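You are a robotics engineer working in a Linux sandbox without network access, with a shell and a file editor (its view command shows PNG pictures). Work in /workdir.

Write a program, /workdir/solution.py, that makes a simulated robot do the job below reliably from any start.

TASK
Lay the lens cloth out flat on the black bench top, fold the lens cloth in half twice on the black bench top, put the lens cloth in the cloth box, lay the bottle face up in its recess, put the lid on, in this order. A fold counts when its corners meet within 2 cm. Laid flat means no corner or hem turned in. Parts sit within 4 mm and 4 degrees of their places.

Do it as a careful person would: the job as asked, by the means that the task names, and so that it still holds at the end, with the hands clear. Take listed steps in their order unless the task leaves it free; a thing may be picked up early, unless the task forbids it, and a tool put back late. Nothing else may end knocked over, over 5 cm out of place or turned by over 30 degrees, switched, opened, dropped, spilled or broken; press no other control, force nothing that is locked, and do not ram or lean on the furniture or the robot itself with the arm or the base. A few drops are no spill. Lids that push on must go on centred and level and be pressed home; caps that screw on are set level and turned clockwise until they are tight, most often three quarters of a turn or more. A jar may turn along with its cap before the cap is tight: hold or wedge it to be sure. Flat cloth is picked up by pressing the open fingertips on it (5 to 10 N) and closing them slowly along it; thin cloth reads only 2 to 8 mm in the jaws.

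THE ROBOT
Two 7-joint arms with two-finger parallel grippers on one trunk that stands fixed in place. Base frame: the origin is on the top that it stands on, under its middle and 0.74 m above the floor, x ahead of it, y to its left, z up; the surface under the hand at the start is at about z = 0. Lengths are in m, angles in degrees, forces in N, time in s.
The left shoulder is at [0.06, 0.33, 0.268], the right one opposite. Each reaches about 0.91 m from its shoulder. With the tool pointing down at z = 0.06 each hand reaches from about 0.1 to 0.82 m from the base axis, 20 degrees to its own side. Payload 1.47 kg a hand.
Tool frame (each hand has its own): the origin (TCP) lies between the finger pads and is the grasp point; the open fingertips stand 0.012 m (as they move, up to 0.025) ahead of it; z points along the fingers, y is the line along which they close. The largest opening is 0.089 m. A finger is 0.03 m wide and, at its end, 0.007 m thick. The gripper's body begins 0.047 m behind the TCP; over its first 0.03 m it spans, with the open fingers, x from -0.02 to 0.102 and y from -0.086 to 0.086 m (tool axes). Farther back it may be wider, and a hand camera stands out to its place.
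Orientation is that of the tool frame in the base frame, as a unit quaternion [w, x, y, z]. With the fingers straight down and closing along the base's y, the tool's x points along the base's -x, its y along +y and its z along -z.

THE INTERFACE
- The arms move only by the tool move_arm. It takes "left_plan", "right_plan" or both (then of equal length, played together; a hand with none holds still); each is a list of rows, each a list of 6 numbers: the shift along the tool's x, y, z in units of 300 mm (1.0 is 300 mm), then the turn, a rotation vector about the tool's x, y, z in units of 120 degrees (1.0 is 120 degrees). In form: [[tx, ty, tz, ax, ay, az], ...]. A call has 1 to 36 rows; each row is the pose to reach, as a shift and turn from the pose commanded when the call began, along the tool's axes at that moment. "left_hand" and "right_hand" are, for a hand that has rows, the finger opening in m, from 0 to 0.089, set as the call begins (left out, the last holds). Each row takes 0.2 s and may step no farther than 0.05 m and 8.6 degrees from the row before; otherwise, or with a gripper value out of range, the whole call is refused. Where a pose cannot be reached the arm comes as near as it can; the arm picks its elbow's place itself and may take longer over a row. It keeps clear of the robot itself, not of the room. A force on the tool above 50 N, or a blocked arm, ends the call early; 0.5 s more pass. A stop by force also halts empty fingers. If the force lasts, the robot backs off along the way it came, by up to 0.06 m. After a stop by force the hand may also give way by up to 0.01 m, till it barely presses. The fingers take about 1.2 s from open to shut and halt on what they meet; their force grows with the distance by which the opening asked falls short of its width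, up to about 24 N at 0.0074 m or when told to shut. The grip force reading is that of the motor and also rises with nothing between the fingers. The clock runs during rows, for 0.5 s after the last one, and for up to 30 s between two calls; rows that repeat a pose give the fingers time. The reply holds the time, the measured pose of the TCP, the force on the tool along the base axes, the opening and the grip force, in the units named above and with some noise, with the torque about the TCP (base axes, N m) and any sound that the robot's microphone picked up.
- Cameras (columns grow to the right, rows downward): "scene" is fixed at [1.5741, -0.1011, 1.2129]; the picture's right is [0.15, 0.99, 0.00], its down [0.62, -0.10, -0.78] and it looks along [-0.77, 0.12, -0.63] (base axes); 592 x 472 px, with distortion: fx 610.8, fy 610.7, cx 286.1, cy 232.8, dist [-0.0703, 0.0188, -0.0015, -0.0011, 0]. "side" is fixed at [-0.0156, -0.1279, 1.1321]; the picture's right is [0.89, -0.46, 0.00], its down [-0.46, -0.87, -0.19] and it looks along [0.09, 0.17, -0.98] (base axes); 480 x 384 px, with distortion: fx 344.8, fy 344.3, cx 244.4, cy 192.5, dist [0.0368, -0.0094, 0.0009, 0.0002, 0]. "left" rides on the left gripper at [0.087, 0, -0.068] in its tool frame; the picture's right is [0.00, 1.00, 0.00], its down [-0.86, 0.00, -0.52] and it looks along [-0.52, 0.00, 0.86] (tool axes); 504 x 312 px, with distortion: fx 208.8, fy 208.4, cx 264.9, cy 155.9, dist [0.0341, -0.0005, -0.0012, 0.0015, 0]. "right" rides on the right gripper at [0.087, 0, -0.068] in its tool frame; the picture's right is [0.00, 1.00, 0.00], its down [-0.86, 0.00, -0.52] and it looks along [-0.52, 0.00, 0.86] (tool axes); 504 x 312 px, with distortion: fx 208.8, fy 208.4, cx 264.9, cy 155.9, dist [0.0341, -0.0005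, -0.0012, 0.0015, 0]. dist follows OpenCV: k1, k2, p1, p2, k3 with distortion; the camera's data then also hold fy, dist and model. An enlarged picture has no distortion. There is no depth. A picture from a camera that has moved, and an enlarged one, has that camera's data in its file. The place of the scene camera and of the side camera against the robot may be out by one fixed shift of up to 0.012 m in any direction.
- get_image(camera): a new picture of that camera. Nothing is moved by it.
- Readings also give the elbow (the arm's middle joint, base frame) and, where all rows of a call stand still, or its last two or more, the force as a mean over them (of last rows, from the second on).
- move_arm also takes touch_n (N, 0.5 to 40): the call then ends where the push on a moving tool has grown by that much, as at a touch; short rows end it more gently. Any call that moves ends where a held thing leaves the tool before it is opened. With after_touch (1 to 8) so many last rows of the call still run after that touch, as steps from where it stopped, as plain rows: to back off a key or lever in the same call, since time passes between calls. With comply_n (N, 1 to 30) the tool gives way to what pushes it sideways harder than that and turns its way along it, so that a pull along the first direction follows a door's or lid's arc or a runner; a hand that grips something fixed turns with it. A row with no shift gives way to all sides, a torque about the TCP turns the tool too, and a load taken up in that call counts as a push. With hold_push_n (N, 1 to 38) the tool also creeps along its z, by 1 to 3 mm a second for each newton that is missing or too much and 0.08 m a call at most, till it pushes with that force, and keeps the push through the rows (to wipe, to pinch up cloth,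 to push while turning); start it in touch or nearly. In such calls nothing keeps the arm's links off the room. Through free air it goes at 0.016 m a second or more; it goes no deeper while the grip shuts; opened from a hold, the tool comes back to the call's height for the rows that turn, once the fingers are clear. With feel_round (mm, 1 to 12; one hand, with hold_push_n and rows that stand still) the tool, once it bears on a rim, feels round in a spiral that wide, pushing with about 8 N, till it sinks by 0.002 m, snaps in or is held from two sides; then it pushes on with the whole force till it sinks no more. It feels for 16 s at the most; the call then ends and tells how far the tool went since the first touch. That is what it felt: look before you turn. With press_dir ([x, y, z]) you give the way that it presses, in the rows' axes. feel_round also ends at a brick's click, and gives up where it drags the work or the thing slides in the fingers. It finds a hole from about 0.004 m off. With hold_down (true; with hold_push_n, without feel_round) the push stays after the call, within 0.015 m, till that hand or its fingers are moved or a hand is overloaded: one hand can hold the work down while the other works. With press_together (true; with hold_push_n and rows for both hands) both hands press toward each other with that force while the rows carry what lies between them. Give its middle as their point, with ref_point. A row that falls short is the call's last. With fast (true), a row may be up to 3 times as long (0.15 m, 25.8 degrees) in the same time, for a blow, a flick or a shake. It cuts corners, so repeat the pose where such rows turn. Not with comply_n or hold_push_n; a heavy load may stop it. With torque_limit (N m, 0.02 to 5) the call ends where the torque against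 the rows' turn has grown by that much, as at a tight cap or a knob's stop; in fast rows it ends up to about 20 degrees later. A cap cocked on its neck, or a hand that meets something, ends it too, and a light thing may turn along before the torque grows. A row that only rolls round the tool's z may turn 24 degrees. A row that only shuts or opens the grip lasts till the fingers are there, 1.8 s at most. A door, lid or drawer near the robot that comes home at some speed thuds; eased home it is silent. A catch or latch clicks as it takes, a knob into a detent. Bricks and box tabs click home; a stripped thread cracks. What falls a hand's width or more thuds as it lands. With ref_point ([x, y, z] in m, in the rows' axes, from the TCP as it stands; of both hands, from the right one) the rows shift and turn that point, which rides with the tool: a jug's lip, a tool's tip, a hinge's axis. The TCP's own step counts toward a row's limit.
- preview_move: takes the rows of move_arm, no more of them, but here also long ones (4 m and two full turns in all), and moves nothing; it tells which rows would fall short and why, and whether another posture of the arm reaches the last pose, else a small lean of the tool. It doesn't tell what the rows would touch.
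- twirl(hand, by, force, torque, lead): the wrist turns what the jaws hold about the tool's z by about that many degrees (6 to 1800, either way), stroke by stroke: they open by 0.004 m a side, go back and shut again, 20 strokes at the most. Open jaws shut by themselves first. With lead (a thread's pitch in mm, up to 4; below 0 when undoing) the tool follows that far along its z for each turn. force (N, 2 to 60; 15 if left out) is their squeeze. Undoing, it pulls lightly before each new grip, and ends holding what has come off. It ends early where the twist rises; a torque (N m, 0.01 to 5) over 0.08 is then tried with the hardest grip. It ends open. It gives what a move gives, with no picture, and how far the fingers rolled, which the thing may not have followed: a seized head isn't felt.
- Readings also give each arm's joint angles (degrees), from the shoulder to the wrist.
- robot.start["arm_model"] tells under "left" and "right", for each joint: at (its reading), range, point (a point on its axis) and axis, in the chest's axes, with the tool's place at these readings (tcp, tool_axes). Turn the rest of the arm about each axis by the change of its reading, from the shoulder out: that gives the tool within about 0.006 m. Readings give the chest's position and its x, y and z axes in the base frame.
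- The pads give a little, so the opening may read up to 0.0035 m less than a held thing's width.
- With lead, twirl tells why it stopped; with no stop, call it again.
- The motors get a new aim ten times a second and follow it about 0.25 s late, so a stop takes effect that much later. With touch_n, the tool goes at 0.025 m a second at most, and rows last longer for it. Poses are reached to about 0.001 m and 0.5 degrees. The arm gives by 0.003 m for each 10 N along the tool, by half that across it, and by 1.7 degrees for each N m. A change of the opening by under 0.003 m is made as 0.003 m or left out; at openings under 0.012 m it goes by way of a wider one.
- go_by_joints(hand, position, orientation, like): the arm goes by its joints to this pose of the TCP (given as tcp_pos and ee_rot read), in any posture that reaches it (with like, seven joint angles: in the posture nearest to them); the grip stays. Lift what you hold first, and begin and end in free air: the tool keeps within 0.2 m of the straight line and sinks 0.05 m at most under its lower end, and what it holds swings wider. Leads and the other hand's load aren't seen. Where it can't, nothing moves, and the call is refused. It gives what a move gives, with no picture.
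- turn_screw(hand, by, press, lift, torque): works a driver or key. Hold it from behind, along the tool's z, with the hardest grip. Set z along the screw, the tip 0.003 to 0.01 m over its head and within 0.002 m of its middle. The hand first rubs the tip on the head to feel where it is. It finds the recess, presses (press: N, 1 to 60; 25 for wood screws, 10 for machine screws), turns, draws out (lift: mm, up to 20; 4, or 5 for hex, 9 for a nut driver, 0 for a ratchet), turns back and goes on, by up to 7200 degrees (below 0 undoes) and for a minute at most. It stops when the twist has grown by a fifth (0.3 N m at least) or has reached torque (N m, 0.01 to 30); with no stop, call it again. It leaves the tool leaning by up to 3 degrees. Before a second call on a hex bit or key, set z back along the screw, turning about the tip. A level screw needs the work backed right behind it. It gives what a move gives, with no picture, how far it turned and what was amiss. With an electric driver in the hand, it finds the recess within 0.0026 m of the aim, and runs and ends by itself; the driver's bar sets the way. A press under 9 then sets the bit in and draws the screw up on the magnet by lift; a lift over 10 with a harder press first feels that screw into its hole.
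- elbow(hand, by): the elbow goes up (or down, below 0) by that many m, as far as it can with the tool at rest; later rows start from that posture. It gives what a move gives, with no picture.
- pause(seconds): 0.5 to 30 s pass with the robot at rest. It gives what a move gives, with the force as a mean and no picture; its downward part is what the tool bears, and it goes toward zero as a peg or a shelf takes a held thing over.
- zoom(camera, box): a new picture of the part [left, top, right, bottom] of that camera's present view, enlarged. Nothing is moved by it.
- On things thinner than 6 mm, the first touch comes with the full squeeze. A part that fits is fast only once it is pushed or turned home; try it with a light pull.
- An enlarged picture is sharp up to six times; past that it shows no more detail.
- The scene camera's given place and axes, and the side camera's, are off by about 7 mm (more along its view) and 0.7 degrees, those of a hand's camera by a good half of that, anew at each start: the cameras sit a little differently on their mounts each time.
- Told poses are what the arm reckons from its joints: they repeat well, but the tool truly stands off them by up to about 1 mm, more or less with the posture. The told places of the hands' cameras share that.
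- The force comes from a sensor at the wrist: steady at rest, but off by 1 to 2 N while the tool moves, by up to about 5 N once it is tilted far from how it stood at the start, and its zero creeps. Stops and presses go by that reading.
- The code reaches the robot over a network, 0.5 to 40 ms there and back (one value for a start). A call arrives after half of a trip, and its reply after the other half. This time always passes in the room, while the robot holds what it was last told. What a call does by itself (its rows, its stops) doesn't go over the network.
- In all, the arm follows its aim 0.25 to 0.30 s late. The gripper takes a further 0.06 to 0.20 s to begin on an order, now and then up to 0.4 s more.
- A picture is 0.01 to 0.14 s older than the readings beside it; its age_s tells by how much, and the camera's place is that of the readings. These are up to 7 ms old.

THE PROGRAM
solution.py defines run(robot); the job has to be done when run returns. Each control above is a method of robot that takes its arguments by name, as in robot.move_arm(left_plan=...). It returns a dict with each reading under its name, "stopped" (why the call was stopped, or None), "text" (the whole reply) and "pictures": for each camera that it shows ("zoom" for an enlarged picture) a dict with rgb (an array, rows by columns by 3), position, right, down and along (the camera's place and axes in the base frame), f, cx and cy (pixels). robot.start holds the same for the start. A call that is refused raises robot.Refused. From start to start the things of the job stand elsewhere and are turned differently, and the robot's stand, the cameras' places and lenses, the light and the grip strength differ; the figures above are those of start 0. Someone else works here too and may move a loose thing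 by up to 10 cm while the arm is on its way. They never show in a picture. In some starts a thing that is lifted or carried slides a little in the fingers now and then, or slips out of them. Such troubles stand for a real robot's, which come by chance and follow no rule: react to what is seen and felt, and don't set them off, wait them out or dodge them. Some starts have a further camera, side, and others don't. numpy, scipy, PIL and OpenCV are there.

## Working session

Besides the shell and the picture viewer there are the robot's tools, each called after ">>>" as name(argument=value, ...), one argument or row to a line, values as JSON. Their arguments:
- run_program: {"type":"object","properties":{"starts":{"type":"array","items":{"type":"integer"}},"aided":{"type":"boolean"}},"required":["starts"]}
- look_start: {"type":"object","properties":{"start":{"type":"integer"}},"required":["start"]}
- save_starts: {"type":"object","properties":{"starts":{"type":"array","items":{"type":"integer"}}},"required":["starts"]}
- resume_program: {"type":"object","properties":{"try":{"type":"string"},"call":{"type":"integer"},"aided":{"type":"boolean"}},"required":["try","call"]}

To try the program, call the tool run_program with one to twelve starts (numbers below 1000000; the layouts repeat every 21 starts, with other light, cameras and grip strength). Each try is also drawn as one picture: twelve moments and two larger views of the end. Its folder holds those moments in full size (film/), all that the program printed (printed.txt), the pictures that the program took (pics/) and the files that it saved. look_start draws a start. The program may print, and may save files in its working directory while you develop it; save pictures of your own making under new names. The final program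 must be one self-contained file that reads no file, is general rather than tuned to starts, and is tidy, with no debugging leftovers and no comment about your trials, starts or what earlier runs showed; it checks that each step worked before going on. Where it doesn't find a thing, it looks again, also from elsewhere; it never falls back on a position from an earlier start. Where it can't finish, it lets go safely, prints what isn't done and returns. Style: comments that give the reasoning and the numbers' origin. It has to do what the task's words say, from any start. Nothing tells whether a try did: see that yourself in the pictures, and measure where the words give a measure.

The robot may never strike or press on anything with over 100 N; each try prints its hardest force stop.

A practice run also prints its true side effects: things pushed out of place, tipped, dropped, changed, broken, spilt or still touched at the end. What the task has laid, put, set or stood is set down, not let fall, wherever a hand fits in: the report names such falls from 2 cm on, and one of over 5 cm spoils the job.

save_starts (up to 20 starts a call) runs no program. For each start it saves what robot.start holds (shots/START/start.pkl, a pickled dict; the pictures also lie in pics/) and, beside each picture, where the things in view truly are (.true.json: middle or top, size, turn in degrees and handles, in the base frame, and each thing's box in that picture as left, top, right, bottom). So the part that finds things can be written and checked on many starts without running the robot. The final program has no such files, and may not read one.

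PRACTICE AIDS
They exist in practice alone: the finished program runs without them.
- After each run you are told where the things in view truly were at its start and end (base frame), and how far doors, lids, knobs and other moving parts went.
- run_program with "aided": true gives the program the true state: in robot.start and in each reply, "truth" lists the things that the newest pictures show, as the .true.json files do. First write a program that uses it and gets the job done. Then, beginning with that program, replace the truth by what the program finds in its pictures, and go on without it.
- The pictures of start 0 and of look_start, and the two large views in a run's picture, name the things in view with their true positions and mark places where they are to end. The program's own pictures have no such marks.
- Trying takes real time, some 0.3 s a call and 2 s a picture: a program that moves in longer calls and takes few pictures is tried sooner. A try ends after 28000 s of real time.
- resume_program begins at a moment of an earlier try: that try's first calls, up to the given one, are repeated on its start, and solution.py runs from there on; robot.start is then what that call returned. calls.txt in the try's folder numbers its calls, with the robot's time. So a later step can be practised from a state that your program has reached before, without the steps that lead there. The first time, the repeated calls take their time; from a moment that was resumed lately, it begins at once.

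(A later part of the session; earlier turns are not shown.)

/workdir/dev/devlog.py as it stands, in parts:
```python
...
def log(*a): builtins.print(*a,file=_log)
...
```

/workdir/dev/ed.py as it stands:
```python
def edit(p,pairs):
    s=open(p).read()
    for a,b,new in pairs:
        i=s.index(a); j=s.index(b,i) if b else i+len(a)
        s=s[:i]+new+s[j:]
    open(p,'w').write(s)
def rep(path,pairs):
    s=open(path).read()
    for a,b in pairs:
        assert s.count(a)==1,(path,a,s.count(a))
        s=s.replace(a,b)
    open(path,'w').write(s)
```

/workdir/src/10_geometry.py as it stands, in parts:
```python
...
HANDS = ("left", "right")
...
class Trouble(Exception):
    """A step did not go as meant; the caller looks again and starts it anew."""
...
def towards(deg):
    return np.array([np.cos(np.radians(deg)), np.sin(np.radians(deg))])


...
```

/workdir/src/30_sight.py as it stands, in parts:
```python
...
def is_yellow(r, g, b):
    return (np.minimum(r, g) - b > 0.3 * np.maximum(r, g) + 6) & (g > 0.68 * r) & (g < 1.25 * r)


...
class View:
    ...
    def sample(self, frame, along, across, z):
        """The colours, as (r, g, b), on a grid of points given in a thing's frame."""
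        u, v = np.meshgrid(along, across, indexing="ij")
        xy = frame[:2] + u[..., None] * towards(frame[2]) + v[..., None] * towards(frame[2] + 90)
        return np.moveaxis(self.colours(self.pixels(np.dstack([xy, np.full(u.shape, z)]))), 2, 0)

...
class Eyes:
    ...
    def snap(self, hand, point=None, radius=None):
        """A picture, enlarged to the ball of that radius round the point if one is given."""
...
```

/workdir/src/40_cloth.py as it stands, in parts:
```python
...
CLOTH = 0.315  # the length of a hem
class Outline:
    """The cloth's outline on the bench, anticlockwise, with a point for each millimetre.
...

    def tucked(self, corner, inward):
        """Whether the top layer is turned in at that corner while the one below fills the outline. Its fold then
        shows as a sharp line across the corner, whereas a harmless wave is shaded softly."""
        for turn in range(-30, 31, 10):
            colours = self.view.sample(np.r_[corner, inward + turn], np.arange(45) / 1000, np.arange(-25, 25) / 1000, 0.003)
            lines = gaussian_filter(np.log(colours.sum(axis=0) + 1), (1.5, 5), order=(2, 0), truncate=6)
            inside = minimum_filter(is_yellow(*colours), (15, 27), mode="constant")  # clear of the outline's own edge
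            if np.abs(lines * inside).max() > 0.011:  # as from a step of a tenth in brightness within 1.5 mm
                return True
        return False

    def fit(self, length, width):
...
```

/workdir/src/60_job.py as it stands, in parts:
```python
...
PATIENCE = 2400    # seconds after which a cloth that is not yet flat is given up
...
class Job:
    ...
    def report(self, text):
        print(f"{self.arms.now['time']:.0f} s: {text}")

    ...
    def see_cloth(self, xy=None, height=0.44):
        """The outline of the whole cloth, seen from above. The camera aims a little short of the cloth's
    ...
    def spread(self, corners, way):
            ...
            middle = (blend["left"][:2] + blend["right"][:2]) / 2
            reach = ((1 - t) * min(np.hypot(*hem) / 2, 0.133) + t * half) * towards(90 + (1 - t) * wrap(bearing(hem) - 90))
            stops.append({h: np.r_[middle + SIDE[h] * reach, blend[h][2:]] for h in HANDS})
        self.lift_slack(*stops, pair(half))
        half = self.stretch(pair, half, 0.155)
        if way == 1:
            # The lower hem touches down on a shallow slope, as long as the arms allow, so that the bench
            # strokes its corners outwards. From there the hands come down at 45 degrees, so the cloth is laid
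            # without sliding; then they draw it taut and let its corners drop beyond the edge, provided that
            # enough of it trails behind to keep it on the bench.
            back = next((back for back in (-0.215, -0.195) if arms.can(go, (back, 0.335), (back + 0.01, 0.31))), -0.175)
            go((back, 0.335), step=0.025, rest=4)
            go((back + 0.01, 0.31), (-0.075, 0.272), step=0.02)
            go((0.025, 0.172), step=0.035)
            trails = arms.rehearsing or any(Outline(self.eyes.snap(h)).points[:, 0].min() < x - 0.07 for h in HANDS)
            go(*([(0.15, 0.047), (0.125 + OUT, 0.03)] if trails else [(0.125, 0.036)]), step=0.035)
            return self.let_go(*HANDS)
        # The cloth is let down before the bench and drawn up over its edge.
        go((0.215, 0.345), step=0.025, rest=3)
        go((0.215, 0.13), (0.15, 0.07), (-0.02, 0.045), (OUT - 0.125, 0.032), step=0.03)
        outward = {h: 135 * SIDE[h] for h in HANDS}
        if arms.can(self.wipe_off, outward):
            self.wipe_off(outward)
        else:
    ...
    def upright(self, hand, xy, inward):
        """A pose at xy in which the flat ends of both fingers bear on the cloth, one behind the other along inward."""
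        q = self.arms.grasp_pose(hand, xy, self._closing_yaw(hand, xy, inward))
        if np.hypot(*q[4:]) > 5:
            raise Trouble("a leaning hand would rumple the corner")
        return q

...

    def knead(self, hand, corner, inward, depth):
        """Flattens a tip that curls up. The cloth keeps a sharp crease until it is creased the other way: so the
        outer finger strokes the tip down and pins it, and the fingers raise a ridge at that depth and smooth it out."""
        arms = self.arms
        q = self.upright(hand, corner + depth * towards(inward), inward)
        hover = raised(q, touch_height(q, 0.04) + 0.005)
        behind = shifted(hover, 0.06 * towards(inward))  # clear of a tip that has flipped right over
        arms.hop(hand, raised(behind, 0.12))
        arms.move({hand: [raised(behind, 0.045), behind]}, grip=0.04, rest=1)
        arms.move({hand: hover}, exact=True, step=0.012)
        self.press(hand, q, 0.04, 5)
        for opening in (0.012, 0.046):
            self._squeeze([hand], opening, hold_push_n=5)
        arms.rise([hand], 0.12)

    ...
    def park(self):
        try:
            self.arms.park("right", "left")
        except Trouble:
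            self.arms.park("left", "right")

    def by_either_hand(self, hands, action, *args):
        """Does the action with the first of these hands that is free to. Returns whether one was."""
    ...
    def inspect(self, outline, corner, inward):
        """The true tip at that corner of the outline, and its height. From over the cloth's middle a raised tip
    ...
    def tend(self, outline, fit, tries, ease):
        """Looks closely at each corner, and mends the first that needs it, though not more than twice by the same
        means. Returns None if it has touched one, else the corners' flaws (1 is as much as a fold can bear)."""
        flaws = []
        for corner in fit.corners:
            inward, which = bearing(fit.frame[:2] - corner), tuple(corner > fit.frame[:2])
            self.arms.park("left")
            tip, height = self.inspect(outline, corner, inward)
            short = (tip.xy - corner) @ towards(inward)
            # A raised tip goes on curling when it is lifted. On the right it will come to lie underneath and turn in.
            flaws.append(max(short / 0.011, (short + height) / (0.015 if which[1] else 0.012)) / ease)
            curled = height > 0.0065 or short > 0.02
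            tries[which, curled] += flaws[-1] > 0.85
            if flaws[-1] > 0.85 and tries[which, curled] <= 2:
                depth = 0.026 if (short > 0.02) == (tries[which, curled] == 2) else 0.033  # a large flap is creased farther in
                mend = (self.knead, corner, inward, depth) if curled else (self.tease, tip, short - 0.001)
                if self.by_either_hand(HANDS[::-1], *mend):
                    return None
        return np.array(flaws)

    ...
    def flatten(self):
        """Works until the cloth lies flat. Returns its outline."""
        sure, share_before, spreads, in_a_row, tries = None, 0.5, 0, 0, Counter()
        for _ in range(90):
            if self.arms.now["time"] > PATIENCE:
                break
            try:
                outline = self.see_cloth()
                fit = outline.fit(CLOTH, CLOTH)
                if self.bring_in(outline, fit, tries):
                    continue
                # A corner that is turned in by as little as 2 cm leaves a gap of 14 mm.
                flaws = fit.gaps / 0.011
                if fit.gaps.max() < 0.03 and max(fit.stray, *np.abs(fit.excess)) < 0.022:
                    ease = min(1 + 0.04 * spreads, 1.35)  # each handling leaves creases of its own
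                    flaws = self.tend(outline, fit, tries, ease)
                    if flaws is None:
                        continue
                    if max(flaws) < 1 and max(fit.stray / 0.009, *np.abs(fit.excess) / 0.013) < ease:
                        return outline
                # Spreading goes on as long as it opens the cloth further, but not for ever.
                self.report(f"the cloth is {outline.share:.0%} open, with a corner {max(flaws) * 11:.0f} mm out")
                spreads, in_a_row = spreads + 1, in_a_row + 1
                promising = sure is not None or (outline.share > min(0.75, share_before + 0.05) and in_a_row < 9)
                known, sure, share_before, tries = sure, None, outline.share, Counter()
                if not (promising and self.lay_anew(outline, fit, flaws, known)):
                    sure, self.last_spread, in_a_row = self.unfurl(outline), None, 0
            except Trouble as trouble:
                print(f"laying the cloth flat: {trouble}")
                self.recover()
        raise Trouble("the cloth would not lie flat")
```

View /workdir/m131.png

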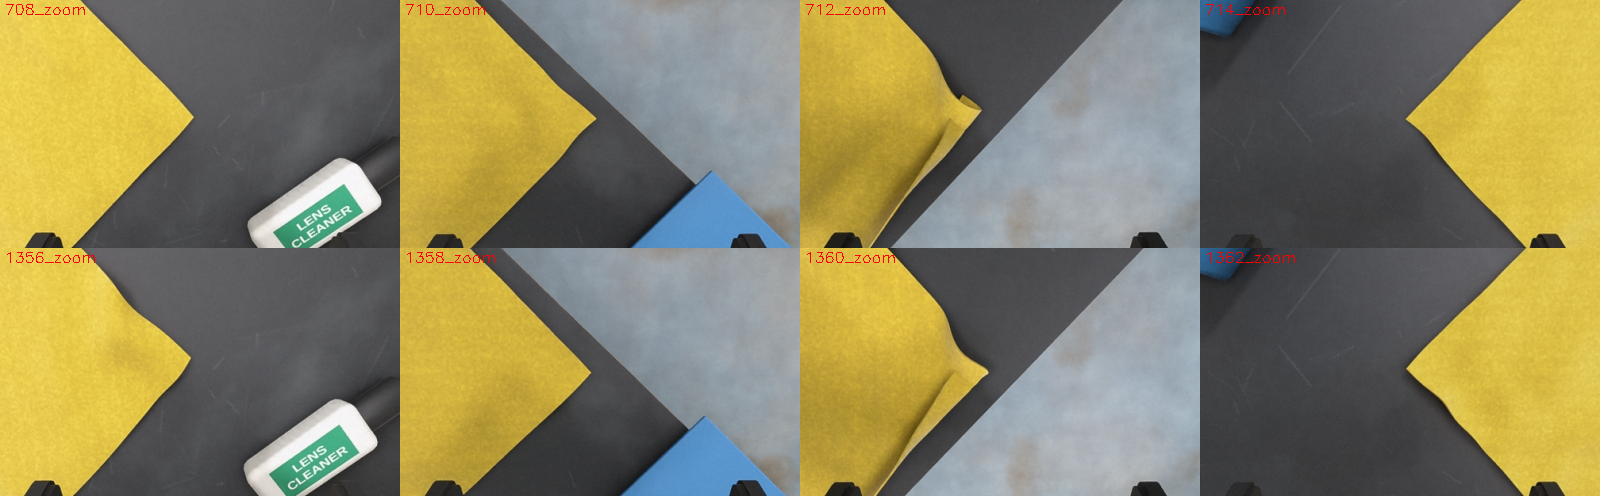

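```bash
cd /workdir; cat > dev/e75.py <<'E'
exec(open('dev/ed.py').read())
rep('src/40_cloth.py',[('''    def tucked(self, corner, inward):
        """Whether the top layer is turned in at that corner while the one below fills the outline. Its fold then
        shows as a sharp line across the corner, whereas a harmless wave is shaded softly."""
        for turn in range(-30, 31, 10):
            colours = self.view.sample(np.r_[corner, inward + turn], np.arange(45) / 1000, np.arange(-25, 25) / 1000, 0.003)
            lines = gaussian_filter(np.log(colours.sum(axis=0) + 1), (1.5, 5), order=(2, 0), truncate=6)
            inside = minimum_filter(is_yellow(*colours), (15, 27), mode="constant")  # clear of the outline's own edge
            if np.abs(lines * inside).max() > 0.011:  # as from a step of a tenth in brightness within 1.5 mm
                return True
        return False
''','''    def area_behind(self, x):
        return cv2.contourArea(np.minimum(self.points, [x, np.inf]).astype(np.float32))

    def _lines(self, xy, inward):
        """How sharp the lines are that run across that way within 45 mm of xy. Dark ones count above zero.
        A step of a tenth in brightness within 1.5 mm gives 0.011, whereas a harmless wave is shaded softly."""
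        for turn in range(-30, 31, 10):
            colours = self.view.sample(np.r_[xy, inward + turn], np.arange(45) / 1000, np.arange(-25, 25) / 1000, 0.003)
            inside = minimum_filter(is_yellow(*colours), (15, 27), mode="constant")  # clear of the outline's own edge
            yield inside * gaussian_filter(np.log(colours.sum(axis=0) + 1), (1.5, 5), order=(2, 0), truncate=6)

    def tucked(self, corner, inward):
        """Whether the top layer is turned in at that corner while the one below fills the outline."""
        return any(np.abs(lines).max() > 0.011 for lines in self._lines(corner, inward))

    def hem_turned(self, xy, inward):
        """Whether the hem is turned in at xy: its edge then casts a shadow twice as sharp as any crease."""
        return any(lines.max() > 0.02 for lines in self._lines(xy - 0.005 * towards(inward), inward))
''')])
rep('src/60_job.py',[('''            # without sliding; then they draw it taut and let its corners drop beyond the edge, provided that
            # enough of it trails behind to keep it on the bench.
''','''            # without sliding; then they draw it taut and let its corners drop beyond the edge.
'''),
('''            trails = arms.rehearsing or any(Outline(self.eyes.snap(h)).points[:, 0].min() < x - 0.07 for h in HANDS)
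''','''            # Only a cloth that trails in its full width is sure to stay on the bench then. Of that, each camera
            # sees at least 0.1 by 0.04 m; a cloth that is held by a fold trails a thin tail at most.
            trails = arms.rehearsing or all(Outline(self.eyes.snap(h)).area_behind(x - 0.07) > 0.003 for h in HANDS)
'''),
('''        """Flattens a tip that curls up. The cloth keeps a sharp crease until it is creased the other way: so the
        outer finger strokes the tip down and pins it, and the fingers raise a ridge at that depth and smooth it out."""
        arms = self.arms
        q = self.upright(hand, corner + depth * towards(inward), inward)
''','''        """Flattens a tip or hem that curls up. The cloth keeps a sharp crease until it is creased the other way: so
        the outer finger strokes the curl down and pins it, and the fingers raise a ridge at that depth and smooth it."""
        arms = self.arms
        q = self.upright(hand, xy + depth * towards(inward), inward)
'''),
('def knead(self, hand, corner, inward, depth):','def knead(self, hand, xy, inward, depth):'),
('''            self.arms.park("left")
            tip, height = self.inspect(outline, corner, inward)
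''','''            hems = [(corner + 0.03 * towards(inward + side), inward - side) for side in (-45, 45)]
            turned = [hem for hem in hems if outline.hem_turned(*hem)]
            if turned:
                tries[which] += 1
                if tries[which] <= 2 and self.by_either_hand(HANDS[::-1], self.knead, *turned[0], 0.02 + 0.004 * tries[which]):
                    return None
                flaws.append(2)
                continue
            self.arms.park("left")
            tip, height = self.inspect(outline, corner, inward)
'''),
('''        sure, share_before, spreads, in_a_row, tries = None, 0.5, 0, 0, Counter()
        for _ in range(90):
            if self.arms.now["time"] > PATIENCE:
                break
            try:
                outline = self.see_cloth()
                fit = outline.fit(CLOTH, CLOTH)
''','''        sure, share_before, spreads, in_a_row, searches, tries = None, 0.5, 0, 0, 0, Counter()
        for _ in range(90):
            if searches == 3:
                raise Trouble("the cloth is lost")
            try:
                searches += 1
                outline, searches = self.see_cloth(), 0
                fit = outline.fit(CLOTH, CLOTH)
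'''),
('''                # Spreading goes on as long as it opens the cloth further, but not for ever.
                self.report(f"the cloth is {outline.share:.0%} open, with a corner {max(flaws) * 11:.0f} mm out")
''','''                self.report(f"the cloth is {outline.share:.0%} open, and not yet flat")
                if self.arms.now["time"] > PATIENCE:
                    break
                # Spreading goes on as long as it opens the cloth further, but not for ever.
'''),
])
E
python3 dev/e75.py; ./mk.sh; awk 'length>120 {print FILENAME":"FNR": "length": "$0}' src/*.py
```

```text
src/20_arm.py:226: 123:                          np.maximum(balls[:, 2] - thing.size[2], 0)) - balls[:, 3] for thing, frame in self.things.items()]
src/20_arm.py:325: 124:                    for heading in sorted((-65, -35, 0, 35, 65), key=lambda h: abs(h - arm.heading(q))) for z in (0.16, 0.3)]
src/20_arm.py:329: 123:             course = np.vstack([np.linspace(a, b, 2 + int(np.abs(b - a).max() / 8))[1:] for a, b in zip(stops, stops[1:])])
src/20_arm.py:349: 128:                 self.now = self.robot.go_by_joints(hand=hand, position=list(q[:3]), orientation=[w, x, y, z], like=list(joints))
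src/20_arm.py:366: 122:         if self._objection({hand: angles} for angles in stops) is None and self._by_joints(hand, [q] * len(stops), stops):
src/30_sight.py:287: 129:                     seen = thing.spot(self.look(hand, guess[:2], thing.close_up + lift, 0.55 * thing.length + 0.06, *yaws), lift)
src/30_sight.py:316: 124:             return np.r_[edges / 0.0005 * np.sqrt(30 / len(edges)), x[:3] / [0.004, 0.004, 0.008], x[3:6] / np.radians(0.4)]
src/40_cloth.py:83: 125:             return np.max([(a - edge) @ left_of(unit(b - a)) for a, b in zip(corners, np.roll(corners, -1, axis=0))], axis=0)
src/40_cloth.py:85: 123:         corners = least_squares(lambda x: np.r_[misses(x.reshape(4, 2)), 0.3 * (x - rectangle.ravel())], rectangle.ravel(),
src/40_cloth.py:93: 129: # stray: how far the outline leaves the sides; gaps: how far it stays from each corner; excess: by how much each side is too long
src/50_rigid.py:2: 123: Grip = namedtuple("Grip", "take held put")  # the poses for closing, for the thing upright in the fingers, and for its goal
src/50_rigid.py:53: 128:             return round(max(-lean, 3 * lean)), 2 * abs(grip.put[3] - grip.held[3]) + abs(grip.held[3] - arm.heading(grip.held))
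src/50_rigid.py:96: 127:             return [moved(q, pivot, pivot - [0, 0, turn]) for turn in np.linspace(0, excess, 1 + int(abs(excess) / 10 + 0.99))]
src/50_rigid.py:154: 129:             for grip, lift in ((grip, lift) for grip in islice(self.grips(hand, thing, seen, goals, thing.seat[2] * to_box), 150)
src/50_rigid.py:209: 121:                 dist(frame[:2], spot[:2]) < slack and abs(wrap(frame[2] - spot[2], 180)) < 500 * slack for spot in spots)
src/60_job.py:66: 122:             spots = [np.r_[arm.shoulder[:2] + radius * towards(heading), heading + askew] for radius in (0.16, 0.19, 0.22)
src/60_job.py:88: 141:         looks = [("right", self.place - [0.015, 0] if xy is None else xy)] + [(h, np.array(place)) for h in HANDS for place in SEARCH[h][:2]]
src/60_job.py:213: 136:         spots = [frame[:2] + along * towards(frame[2]) + across * towards(frame[2] + 90) for along, across in product(alongs, acrosses)]
src/60_job.py:238: 121:                    for tip in outline.tips(170) for h in HANDS if self.pinchable(h, tip.xy + 0.02 * towards(tip.inward))]
src/60_job.py:247: 127:         if self.fetch(outline, "right", LID, (0.06, -0.06, 0.11, -0.11), (0, 0.04, -0.04, 0.075, -0.075)):  # clear of its knob
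src/60_job.py:255: 145:         way = [pose((0.37, y + side * (out - 1.3 * (0.47 - top))), z) for out, z in ((0.08, 0.32), (0.24, 0.17), (0.34, 0.095)) if z < top - 0.1]
src/60_job.py:265: 123:         """Drapes the cloth. Returns its outline, the index of its tail in that, and the line from the hand to the tail."""
src/60_job.py:268: 126:             outline = Outline(self.eyes.look(other(hand), np.array([0.36, self.place[1] - SIDE[hand] * 0.03]), 0.38, 0.25, 0))
src/60_job.py:304: 128:             return {h: pose(middle + ahead * towards(0.6 * apex) + half * towards(apex + 90 * SIDE[h]), z, apex) for h in HANDS}
src/60_job.py:315: 125:         """The hems to lift the cloth by, the best first, each as ({hand: corner}, (way, quarter turns)). The cloth keeps the
src/60_job.py:327: 127:             short = max(0, (0.305 if nearly_flat else 0.26) - dist(left.xy, right.xy))  # it may end in a fold, not in a corner
src/60_job.py:337: 159:                     cost = (left_over if nearly_flat else held) + 0.3 * sum(askew) + 0.03 * abs(ahead) + 200 * cramped + (1000 if nearly_flat else 500) * short
src/60_job.py:338: 126:                     choices.append((cost + 25 * (kind == self.last_spread), corners, kind))  # what has just failed comes late
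src/60_job.py:374: 123:             reach = ((1 - t) * min(np.hypot(*hem) / 2, 0.133) + t * half) * towards(90 + (1 - t) * wrap(bearing(hem) - 90))
src/60_job.py:431: 121:         the outer finger strokes the curl down and pins it, and the fingers raise a ridge at that depth and smooth it."""
src/60_job.py:509: 127:                 if tries[which] <= 2 and self.by_either_hand(HANDS[::-1], self.knead, *turned[0], 0.02 + 0.004 * tries[which]):
src/60_job.py:521: 127:                 depth = 0.026 if (short > 0.02) == (tries[which, curled] == 2) else 0.033  # a large flap is creased farther in
src/70_fold.py:33: 123:         """Sets the left hand's lower finger before the edge, so that the loose corners slide on to it and do not droop."""
src/70_fold.py:62: 132:         arms.move({h: [shifted(raised(arms.at(h), arms.at(h)[2] + up), out * outward) for out, up in ((0.035, 0.02), (0.035, 0.08))]
src/70_fold.py:104: 133:         arms.move({"right": shifted(arms.at("right"), [BENCH_FRONT + OVERHANG - hems[0], 0])}, step=0.005, exact=True, hold_push_n=4)
src/70_fold.py:111: 124:             arms.move({h: [clamp_pose(h, np.r_[(x, y) + (HALF / 2 - INSET[h]) * towards(yaw + 90 * SIDE[h]), z], slope, yaw)
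src/70_fold.py:115: 129:         go((edge - 0.005, 0.04, 35), (edge - 0.03, 0.1, 60), (edge - 0.05, 0.18, 80), (edge - 0.03, hang + 0.03, 90), step=0.025)
src/70_fold.py:162: 147:                             for back, z, tilt in ((0.04, 0.04, 55), (0.09, 0.12, 20), (0.14, hang + 0.02, 0), (0.14, hang + 0.08, 0))]}, step=0.02)
src/70_fold.py:166: 132:             arms.move({"left": [over(-0.10, hang - 0.01), over(0.03, 0.06, 15), over(diagonal / 2 - 0.037, 0.025, 20)]}, step=0.015)
src/70_fold.py:210: 129:         frame = self.check_fold(Outline(self.eyes.look("left", middle, 0.36, 0.16, box[2]), BOX_FLOOR + 0.006), HALF, HALF).frame
```

```bash
cd /workdir; cat src/10_geometry.py src/20_arm.py
```

```text
"""Lays the lens cloth flat, folds it twice, and packs it, the bottle and the lid into and on to the cloth box.

The hands' cameras do all the seeing. Each step is checked by a new picture or by the fingers' readings;
one that has not worked raises Trouble, and is begun again from what is then seen.
Lengths are in m, angles in degrees and forces in N, all in the base frame.
"""
import copy
from collections import Counter, namedtuple
from contextlib import contextmanager, suppress
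from itertools import islice, permutations, product

import cv2
import numpy as np
from scipy.ndimage import gaussian_filter, gaussian_filter1d, minimum_filter, minimum_filter1d
from scipy.optimize import least_squares
from scipy.spatial.transform import Rotation as Rot

HANDS = ("left", "right")
SIDE = {"left": 1, "right": -1}
TIPS_DOWN = 0.026  # how far the ends of the shut fingers stand ahead of the TCP


class Trouble(Exception):
    """A step did not go as meant; the caller looks again and starts it anew."""


class Barred(Trouble):
    """An arm cannot go that way; it has touched nothing."""


class Slip(Trouble):
    """A held thing has left the fingers."""


class Unsafe(Exception):
    """Going on might do harm."""


# ----------------------------------------------------------------- geometry
def unit(v):
    v = np.asarray(v, float)
    return v / max(np.linalg.norm(v), 1e-12)


def dist(a, b):
    return float(np.linalg.norm(np.subtract(a, b)))


def towards(deg):
    return np.array([np.cos(np.radians(deg)), np.sin(np.radians(deg))])


def bearing(v):
    return float(np.degrees(np.arctan2(v[1], v[0])))


def wrap(deg, period=360):
    return (deg + period / 2) % period - period / 2


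def left_of(v):
    return np.array([-v[1], v[0]])


def other(hand):
    return "left" if hand == "right" else "right"


def pose(xy, z, yaw=0.0, lean=(0.0, 0.0)):
    """A hand pose [x, y, z, yaw, lean x, lean y]. The fingers point down, the camera
    (tool +x) stands out towards yaw, and the wrist leans by |lean| degrees along lean.
    Unlike quaternions these numbers can be blended without crossing the wrist's stop."""
    return np.array([xy[0], xy[1], z, yaw, lean[0], lean[1]], float)


def tilts(leans):
    """The rotation that makes an upright hand lean so; for one lean or an array of them."""
    return Rot.from_rotvec(leans @ np.array([[0, 1, 0], [-1, 0, 0]]), degrees=True)


def rotation(q):
    return tilts(q[4:]) * Rot.from_euler("xz", [180, q[3]], degrees=True)


def pose_of(position, rot):
    up = -rot.apply([0, 0, 1])
    lean = unit(up[:2]) * np.degrees(np.arctan2(np.hypot(up[0], up[1]), up[2]))
    upright = tilts(-lean) * rot
    return np.r_[position, bearing(upright.apply([1, 0, 0])), lean]


def tip_pose(xy, z, yaw, lean=(0.0, 0.0)):
    """The pose that puts the ends of the shut fingers there."""
    q = pose(xy, z, yaw, lean)
    q[:3] -= rotation(q).apply([0, 0, TIPS_DOWN])
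    return q


def raised(q, z):
    return np.r_[q[:2], z, q[3:]]


def shifted(q, by):
    return np.r_[q[:2] + by, q[2:]]


def moved(q, old, new):
    """The pose q, taken along with a thing from one frame (x, y, yaw) to another."""
    turn = new[2] - old[2]
    spin = np.c_[towards(turn), towards(turn + 90)]
    return np.r_[new[:2] + spin @ (q[:2] - old[:2]), q[2], q[3] + turn, spin @ q[4:]]


def outside(points, frame, length, width, rounding=0.0):
    """How far points lie outside a rectangle with that frame (x, y, yaw); below 0 inside."""
    local = np.abs((points - frame[:2]) @ np.c_[towards(frame[2]), towards(frame[2] + 90)])
    over = local - np.array([length, width]) / 2 + rounding
    return np.linalg.norm(np.maximum(over, 0), axis=1) + np.minimum(over.max(axis=1), 0) - rounding


def corners_of(frame, length, width):
    along, across = towards(frame[2]) * length / 2, towards(frame[2] + 90) * width / 2
    return frame[:2] + np.array([along + across, -along + across, -along - across, along - across])


def apart(frame, size, other_frame, other_size):
    """How far the edge of one rectangle stays outside another."""
    ring = corners_of(frame, *size[:2])
    edge = np.vstack([np.linspace(ring[i - 1], ring[i], 15) for i in range(4)])
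    return outside(edge, other_frame, *other_size[:2]).min()


# --------------------------------------------------------------------- arms
# The wall stands right behind the bench, whose back edge is at x = -0.18; the robot's
# pole stands on the origin.
WALL_X = -0.17
BENCH_FRONT = 0.515
POLE_RADIUS = 0.04
ARM_GAP = 0.012
COLUMN_BERTH = 0.2  # nearer to the other arm's column a hand gets caught under its shoulder
# The hand as balls (x, y, z, radius in the tool frame): fingers, linkage, body, wrist, camera.
HAND_BALLS = np.array([[0, 0, 0, .03], [0, .04, -.063, .035], [0, -.04, -.063, .035],
                       [0, 0, -.10, .058], [0, 0, -.17, .048], [0, 0, -.247, .052],
                       [.087, 0, -.068, .028]])
CAMERA = np.array([0.087, 0, -0.068])  # the hand camera in the tool frame, and its right, down, along
CAMERA_AXES = np.array([[0, 1, 0], [-0.857, 0, -0.516], [-0.516, 0, 0.857]])
# How far the upper arm may lean back, in degrees. The first that clears the wall is used.
BACK_LIMITS = (28, 20, 40, 12, 4)
LEANS = np.array([(x, y) for x in range(-42, 43, 3) for y in range(-42, 43, 3) if np.hypot(x, y) <= 42], float)
PARK = {h: pose((0.42, 0.45 * SIDE[h]), 0.26) for h in HANDS}


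def touch_height(q, opening):
    """The TCP's height at which the lowest corner of a fingertip meets the bench."""
    corners = [[x, y * (opening / 2 + 0.005), 0.026] for x in (-0.012, 0.012) for y in (-1, 1)]
    return -rotation(q).apply(corners)[:, 2].min()


def awkwardness(lean, yaw):
    """How much a lean hinders a pinch. About the line of closing it matters little, since both
    fingertips stay at one height."""
    return np.hypot(lean @ towards(yaw), 4 * lean @ towards(yaw + 90))


def gap_between(a, b):
    """The least gap between two sets of balls."""
    return (np.linalg.norm(a[:, None, :3] - b[None, :, :3], axis=2) - a[:, None, 3] - b[None, :, 3]).min()


class Arm:
    """One arm's kinematics. The controller keeps the arms neither off the wall nor safely
    off each other, so every move is played through on this model first."""

    def __init__(self, hand, model, chest):
        self.hand = hand
        self.at = np.array(model["at"])
        self.limits = np.array(model["range"])
        self.points = np.array(model["point"]) + chest
        self.axes = np.array([unit(a) for a in model["axis"]])
        self.tcp = np.array(model["tcp"]) + chest
        self.tool = np.array(model["tool_axes"]).T
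        self.shoulder = self.points[0]
        self.upper = dist(self.points[3], self.points[1])
        self.fore = dist(self.points[4], self.points[3])
        self.hand_length = (self.tcp - self.points[5]) @ self.tool[:, 2]
        self.wrist_offset = dist(self.tcp - self.hand_length * self.tool[:, 2], self.points[5])
        # the elbow joint sits beside the upper arm's axis, by this angle
        self.elbow_skew = np.degrees(np.arctan2(dist(self.points[3], self.points[2]),
                                                dist(self.points[2], self.points[1])))

    def forward(self, joints):
        turns = Rot.from_rotvec(self.axes * np.radians(joints - self.at)[:, None]).as_matrix()
        rot, shift, points, axes = np.eye(3), np.zeros(3), [], []
        for point, axis, turn in zip(self.points, self.axes, turns):
            points.append(rot @ point + shift)
            axes.append(rot @ axis)
            shift = shift + rot @ (point - turn @ point)
            rot = rot @ turn
        return rot @ self.tcp + shift, rot @ self.tool, np.array(points), np.array(axes)

    def follow(self, joints, q):
        """The joints after a short step to q: the controller takes the least joint motion."""
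        goal = rotation(q).as_matrix()
        for _ in range(3):
            tcp, rot, points, axes = self.forward(joints)
            miss = np.r_[q[:3] - tcp, Rot.from_matrix(goal @ rot.T).as_rotvec()]
            jac = np.vstack([np.cross(axes, tcp - points).T, axes.T])
            joints = joints + np.degrees(jac.T @ np.linalg.solve(jac @ jac.T + 1e-5 * np.eye(6), miss))
        return joints

    def posture(self, q):
        """The joints for q with the elbow up and the wrist unwound."""
        joints = np.array([-SIDE[self.hand] * self.heading(q), -10, 0, 115, 0, 70, 0])
        tcp, rot = self.forward(joints)[:2]
        start, goal = pose_of(tcp, Rot.from_matrix(rot)), np.r_[q[:3], self.yaw_near(q, q[3]), q[4:]]
        start[3] = self.yaw_near(start, start[3])
        for t in np.linspace(0.2, 1, 5):
            joints = self.follow(joints, start + (goal - start) * t)
        return joints

    def balls(self, joints):
        """Column, upper arm, elbow housings, forearm and hand, as balls."""
        tcp, rot, points, axes = self.forward(joints)
        top, elbow, wrist = points[2], points[3], points[4]
        arm = ([np.r_[self.shoulder - [0, 0, z], .07] for z in (0, .08, .16, .24)]
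               + [np.r_[self.shoulder + (top - self.shoulder) * t, .06] for t in (.33, .67, 1)]
               + [np.r_[elbow + side * axes[3], .055] for side in (-.06, .06)]
               + [np.r_[elbow + (wrist - elbow) * t, .06] for t in (.2, .4, .6, .8, 1)])
        return np.vstack([arm, np.c_[tcp + HAND_BALLS[:, :3] @ rot.T, HAND_BALLS[:, 3]]])

    def room(self, joints):
        """The arm's gap to the wall and the pole, the hand's to the arm's own column, and the
        wrist's and the camera's to the bench."""
        balls = self.balls(joints)
        gaps = np.minimum(balls[:, 0] - WALL_X, np.hypot(balls[:, 0], balls[:, 1]) - POLE_RADIUS) - balls[:, 3]
        above = np.hypot(np.maximum(balls[-3:, 0] - BENCH_FRONT, 0), np.maximum(balls[-3:, 2], 0)) - balls[-3:, 3]
        return min(gaps.min(), gap_between(balls[:4], balls[-len(HAND_BALLS):]), above.min())

    def heading(self, xy):
        return bearing(np.asarray(xy)[:2] - self.shoulder[:2])

    def radius(self, xy):
        return dist(np.asarray(xy)[:2], self.shoulder[:2])

    def yaw_near(self, xy, yaw, period=360):
        """The wrist is at mid-range with the camera pointing away from the shoulder."""
        return self.heading(xy) + wrap(yaw - self.heading(xy), period)

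    def strain(self, tcp, leans, back_limit=BACK_LIMITS[0]):
        """How far the arm is from an easy posture with each of these leans (0: easy): it must
        be neither stretched, nor folded shut (the elbow's stop is at a span of 0.134), nor
        lean far back, unless it faces sideways, where the wall is not behind it."""
        up = tilts(leans).apply([0, 0, 1])
        flange = tcp + self.hand_length * up - self.shoulder
        out = flange * [1, 1, 0]
        across = out - np.sum(up * out, axis=1)[:, None] * up
        wrist = flange - self.wrist_offset * across / np.linalg.norm(across, axis=1)[:, None]
        span = np.linalg.norm(wrist, axis=1)
        ahead = np.sum(wrist * out, axis=1) / np.linalg.norm(out, axis=1)
        opening = np.arccos(np.clip((self.upper ** 2 + span ** 2 - self.fore ** 2) / (2 * self.upper * span), -1, 1))
        back = np.degrees(np.arctan2(wrist[:, 2], ahead) + opening) - 90 + self.elbow_skew
        back -= 0.5 * np.maximum(np.abs(np.degrees(np.arctan2(out[:, 1], out[:, 0]))) - 40, 0)
        return (np.maximum(span - (self.upper + self.fore - 0.022), 0) + np.maximum(0.146 - span, 0)
                + np.maximum(back - back_limit, 0) * 0.005)

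    def eased(self, q, back_limit=BACK_LIMITS[0]):
        """q with the least further lean, to or from the shoulder, that makes it an easy pose."""
        extra = np.array(sorted(np.arange(-50, 50.5, 0.5), key=abs))
        leans = q[4:] + extra[:, None] * towards(self.heading(q))
        return np.r_[q[:4], leans[np.argmin(self.strain(q[:3], leans, back_limit))]]


class Arms:
    """Checked motion of both arms."""

    def __init__(self, robot):
        self.robot = robot
        self.now = robot.start
        chest = np.array(robot.start["chest position"])
        self.arm = {h: Arm(h, robot.start["arm_model"][h], chest) for h in HANDS}
        self.things = {}  # {thing: frame} of what the hands must keep clear of
        self.shut = dict.fromkeys(HANDS, False)
        self.rehearsing = False
        self.knocks = 0

    def can(self, action, *args):
        """Whether all moves of that action are free. It is played on the model alone."""
        before = self.now, self.rehearsing
        self.rehearsing = True
        try:
            action(*args)
            return True
        except Trouble:
            return False
        finally:
            self.now, self.rehearsing = before

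    @contextmanager
    def working_on(self, *things):
        """Lets the hands come close to these things."""
        frames = {thing: self.things.pop(thing) for thing in things}
        try:
            yield frames
        finally:
            self.things.update(frames)

    def _imagine(self, joints):
        self.now = dict(self.now)
        for h, angles in joints.items():
            tcp, rot = self.arm[h].forward(angles)[:2]
            self.now.update({h + "_tcp_pos": tcp, h + "_joint angles": angles,
                             h + "_ee_rot": np.roll(Rot.from_matrix(rot).as_quat(), 1)})

    def frame(self, hand):
        w, x, y, z = self.now[hand + "_ee_rot"]
        return np.array(self.now[hand + "_tcp_pos"]), Rot.from_quat([x, y, z, w])

    def at(self, hand):
        q = pose_of(*self.frame(hand))
        q[3] = self.arm[hand].yaw_near(q, q[3])
        return q

    def joints(self, hand):
        return np.array(self.now[hand + "_joint angles"], float)

    def opening(self, hand):
        return self.now[hand + "_gripper_width"]

    def _rows(self, ways, step, turn, back_limit):
        """Poses, one per row, along the straight ways of one or both hands, in step."""
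        fine = {h: [self.at(h)] for h in ways}
        for leg in zip(*ways.values()):
            goals = {h: np.r_[q[:3], self.arm[h].yaw_near(q, q[3]), q[4:]] for h, q in zip(ways, leg)}
            starts = {h: fine[h][-1] for h in ways}
            count = max(max(dist(goals[h][:3], starts[h][:3]) / step, dist(goals[h][3:], starts[h][3:]) / turn)
                        for h in ways)
            count = max(1, int(np.ceil(count)))
            for h in ways:
                fine[h] += [starts[h] + (goals[h] - starts[h]) * (i + 1) / count for i in range(count)]
        if back_limit is None:
            return {h: fine[h][1:] for h in ways}
        fine = {h: fine[h][:1] + [self.arm[h].eased(q, back_limit) for q in fine[h][1:]] for h in ways}
        rows = {h: [] for h in ways}
        for i in range(1, len(next(iter(fine.values())))):
            parts = max(1, int(np.ceil(max(dist(fine[h][i][3:], fine[h][i - 1][3:]) for h in ways) / turn - 1e-6)))
            for h in ways:
                rows[h] += [fine[h][i - 1] + (fine[h][i] - fine[h][i - 1]) * (k + 1) / parts for k in range(parts)]
        return rows

    def gap(self, joints):
        """The gap between the arms with these joints; an arm that is not named stays as it is."""
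        return gap_between(*(self.arm[h].balls(joints[h] if h in joints else self.joints(h)) for h in HANDS))

    def room(self, hand, joints):
        """The arm's gap to all that stands about."""
        balls = self.arm[hand].balls(joints)[-len(HAND_BALLS):]
        gaps = [np.hypot(np.maximum(outside(balls[:, :2], frame, *thing.size[:2]), 0),
                         np.maximum(balls[:, 2] - thing.size[2], 0)) - balls[:, 3] for thing, frame in self.things.items()]
        return np.r_[(self.arm[hand].room(joints), *gaps)].min()

    def _objection(self, course):
        """What speaks against this course ({hand: joints} for each moment), or None. A move out
        of a tight place is fine as long as it makes nothing worse."""
        slack = 0 if self.rehearsing else 1  # a rehearsal is stricter, since the arms follow the model only roughly
        least_gap = min(ARM_GAP + 0.004 - 0.009 * slack, self.gap({}) - 0.002)
        least_room = {h: min(0.004 * (1 - slack), self.room(h, self.joints(h)) - 0.003) for h in HANDS}
        for joints in course:
            for h, angles in joints.items():
                arm = self.arm[h]
                if (angles < arm.limits[:, 0] - 3 * slack).any() or (angles > arm.limits[:, 1] + 3 * slack).any():
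                    return f"the {h} arm cannot reach that way"
                if self.room(h, angles) < least_room[h]:
                    return f"the {h} arm has no room that way"
            if self.gap(joints) < least_gap:
                return "the arms would meet"
        return None

    def _course(self, rows):
        joints = {h: self.joints(h) for h in rows}
        for row in zip(*rows.values()):
            joints = {h: self.arm[h].follow(joints[h], q) for h, q in zip(rows, row)}
            yield joints

    def _halt(self, reason):
        """An unasked stop is a mishap; several mean that the room is not as it is thought to be."""
        self.knocks += 1
        raise (Trouble if self.knocks < 4 else Unsafe)(reason)

    def _play(self, rows, options, patience=2):
        plans = {}
        for h in rows:
            origin, rot = self.frame(h)
            plans[h + "_plan"] = [[*(rot.inv().apply(q[:3] - origin) / 0.3),
                                   *((rot.inv() * rotation(q)).as_rotvec(degrees=True) / 120)] for q in rows[h]]
        try:
            self.now = self.robot.move_arm(**plans, **options)
        except self.robot.Refused as refusal:
            raise Barred(str(refusal)) from None
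        stopped = self.now["stopped"]
        if stopped and "held thing" in stopped:
            if self.shut["left" if "left hand" in stopped else "right"] or not patience:
                raise Slip(stopped)
            # Open fingers that spring back from the bench are taken for a loss: the move goes on.
            misses = [np.abs(np.array(rows[h]) - self.at(h)) @ [1, 1, 1, .005, .005, .005] for h in rows]
            return self._play({h: r[np.argmin(sum(misses)):] for h, r in rows.items()}, options, patience - 1)
        if stopped and "as much as was asked" not in stopped:
            self._halt(stopped)
        if not stopped and "out of reach" in self.now["text"]:
            for h in rows:
                if dist(self.at(h)[:3], rows[h][-1][:3]) > 0.008:
                    raise Barred(f"the {h} hand fell short of its goal")
        return bool(stopped)

    def move(self, ways, grip=None, step=0.045, fast=False, exact=False, rest=0, **options):
        """Moves the hands through their waypoints ({hand: pose or list of poses}).
        exact: no lean is added to spare the arm. rest: so many further rows stand still at the
        end. Returns whether a touch that was asked for ended the move."""
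        ways = {h: np.atleast_2d(way) for h, way in ways.items()}
        # a row may step 0.05 m and 8.6 degrees, a fast row three times that
        step, turn = (0.10, 20) if fast else (step, 7.5)
        for back_limit in (None,) if exact else BACK_LIMITS:
            rows = self._rows(ways, step, turn, back_limit)
            course = list(self._course(rows))
            objection = self._objection(course)
            if objection is None:
                break
        else:
            raise Barred(objection)
        if self.rehearsing:
            self._imagine(course[-1])
            return False
        rows = {h: r + r[-1:] * rest for h, r in rows.items()}
        if fast:
            options["fast"] = True
        if grip is not None:
            options.update({h + "_hand": grip for h in ways})
            self.shut.update(dict.fromkeys(ways, grip == 0))
        for first in range(0, len(next(iter(rows.values()))), 36):
            if self._play({h: r[first:first + 36] for h, r in rows.items()}, options):
                return True
        return False

    def grip(self, hands, opening, **options):
        self.move({h: self.at(h) for h in hands}, grip=opening, exact=True, **options)

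    def rise(self, hands, z, **options):
        if any(self.at(h)[2] < z - 0.003 for h in hands):
            self.move({h: raised(self.at(h), max(z, self.at(h)[2])) for h in hands}, **options)

    def hop(self, hand, q):
        """Takes a free hand to q by its joints. That swings it round its shoulder, and undoes the
        drift of elbow and wrist that straight moves bring. If the direct way is barred, it goes by
        way of a pose farther out."""
        self.rise([hand], 0.10, fast=True)
        arm, goal = self.arm[hand], self.arm[hand].posture(q)
        detours = [pose(arm.shoulder[:2] + 0.36 * towards(heading), z, heading)
                   for heading in sorted((-65, -35, 0, 35, 65), key=lambda h: abs(h - arm.heading(q))) for z in (0.16, 0.3)]
        objection, refusals = None, 0
        for way in [[]] + [[detour] for detour in detours]:
            stops = [self.joints(hand)] + [arm.posture(via) for via in way] + [goal]
            course = np.vstack([np.linspace(a, b, 2 + int(np.abs(b - a).max() / 8))[1:] for a, b in zip(stops, stops[1:])])
            if min(arm.forward(joints)[0][2] for joints in course) < min(q[2], 0.10) - 0.015:
                continue
            objection = self._objection({hand: joints} for joints in course)
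            if objection is None:
                objection = self._by_joints(hand, way + [q], stops[1:])
                if objection is None:
                    return
                refusals += 1
                if refusals == 2:
                    break
        raise Barred(objection or f"the {hand} hand would sweep the bench")

    def _by_joints(self, hand, way, postures):
        """Returns the controller's objection, if it has one."""
        if self.rehearsing:
            return self._imagine({hand: postures[-1]})
        for q, joints in zip(way, postures):
            x, y, z, w = rotation(q).as_quat()
            try:
                self.now = self.robot.go_by_joints(hand=hand, position=list(q[:3]), orientation=[w, x, y, z], like=list(joints))
            except self.robot.Refused as refusal:
                return str(refusal)
            if self.now["stopped"]:
                self._halt(self.now["stopped"])
        return None

    def elbow_up(self, hand):
        """Where the upper arm has drifted back towards the wall, brings it upright with the hand at rest.
        That goes by the joints, in steps of 20 degrees, in which the hand strays by a few mm only."""
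        arm, q, joints = self.arm[hand], self.at(hand), self.joints(hand)
        if joints[1] > -20 or abs(joints[2]) < 10:
            return
        if abs(joints[2]) > 80:
            raise Trouble(f"the {hand} elbow would go round the wrong way")
        stops = np.linspace(joints, arm.posture(q), 2 + int(abs(joints[2]) / 20))[1:]
        stops = [arm.follow(angles, q) for angles in stops]
        if self._objection({hand: angles} for angles in stops) is None and self._by_joints(hand, [q] * len(stops), stops):
            self.now = self.robot.elbow(hand=hand, by=0.1)  # the controller's own way, which does a part of it

    def park(self, *hands):
        for hand in hands:
            if dist(self.at(hand)[:3], PARK[hand][:3]) > 0.02:
                self.hop(hand, PARK[hand])

    def suits(self, hand, q, margin=0.008):
        """Whether that pose is easy for the arm and leaves it room."""
        arm = self.arm[hand]
        if arm.strain(q[:3], q[None, 4:])[0] > 0 or abs(wrap(q[3] - arm.heading(q))) > 150:
            return False
        if self.arm[other(hand)].radius(q) < COLUMN_BERTH:
            return False
        joints = arm.posture(q)
        return self.room(hand, joints) > margin and self.gap({hand: joints}) > ARM_GAP + margin

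    def _cheapest(self, hand, poses, costs):
        easy = np.flatnonzero(self.arm[hand].strain(poses[:, :3], poses[:, 4:]) == 0)
        for i in easy[np.argsort(costs[easy])][:300]:
            if self.suits(hand, poses[i]):
                return poses[i]
        raise Barred(f"the {hand} hand has no room at {np.round(poses[:, :2].mean(axis=0), 2)}")

    def grasp_pose(self, hand, xy, yaw):
        """The least awkward pose with the fingertips on the bench at xy."""
        poses = np.array([tip_pose(xy, -0.003, self.arm[hand].yaw_near(xy, yaw), lean) for lean in LEANS])
        return self._cheapest(hand, poses, awkwardness(LEANS, yaw))

    def view_pose(self, hand, xy, height, yaws):
        """A pose whose camera, at that height, looks steeply down at xy. The fingers fill the
        picture's lower part, so xy is put 9 degrees above its middle: 22 off the tool's axis."""
        poses, costs = [], []
        leans = LEANS[(LEANS % 6 == 0).all(axis=1)]
        for rank, yaw in enumerate(yaws):
            rots = tilts(leans) * rotation(pose(xy, 0, yaw))
            rays = rots.apply([-np.sin(np.radians(22)), 0, np.cos(np.radians(22))])
            tcps = np.r_[xy, 0] + rays * height / rays[:, 2:] - rots.apply(CAMERA)
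            slant = np.degrees(np.arccos(-rays[:, 2]))
            poses.append(np.c_[tcps, np.full(len(leans), yaw), leans][slant < 55])
            costs.append((slant + 0.7 * np.linalg.norm(leans, axis=1) + 4 * rank)[slant < 55])
        return self._cheapest(hand, np.vstack(poses), np.concatenate(costs))
```

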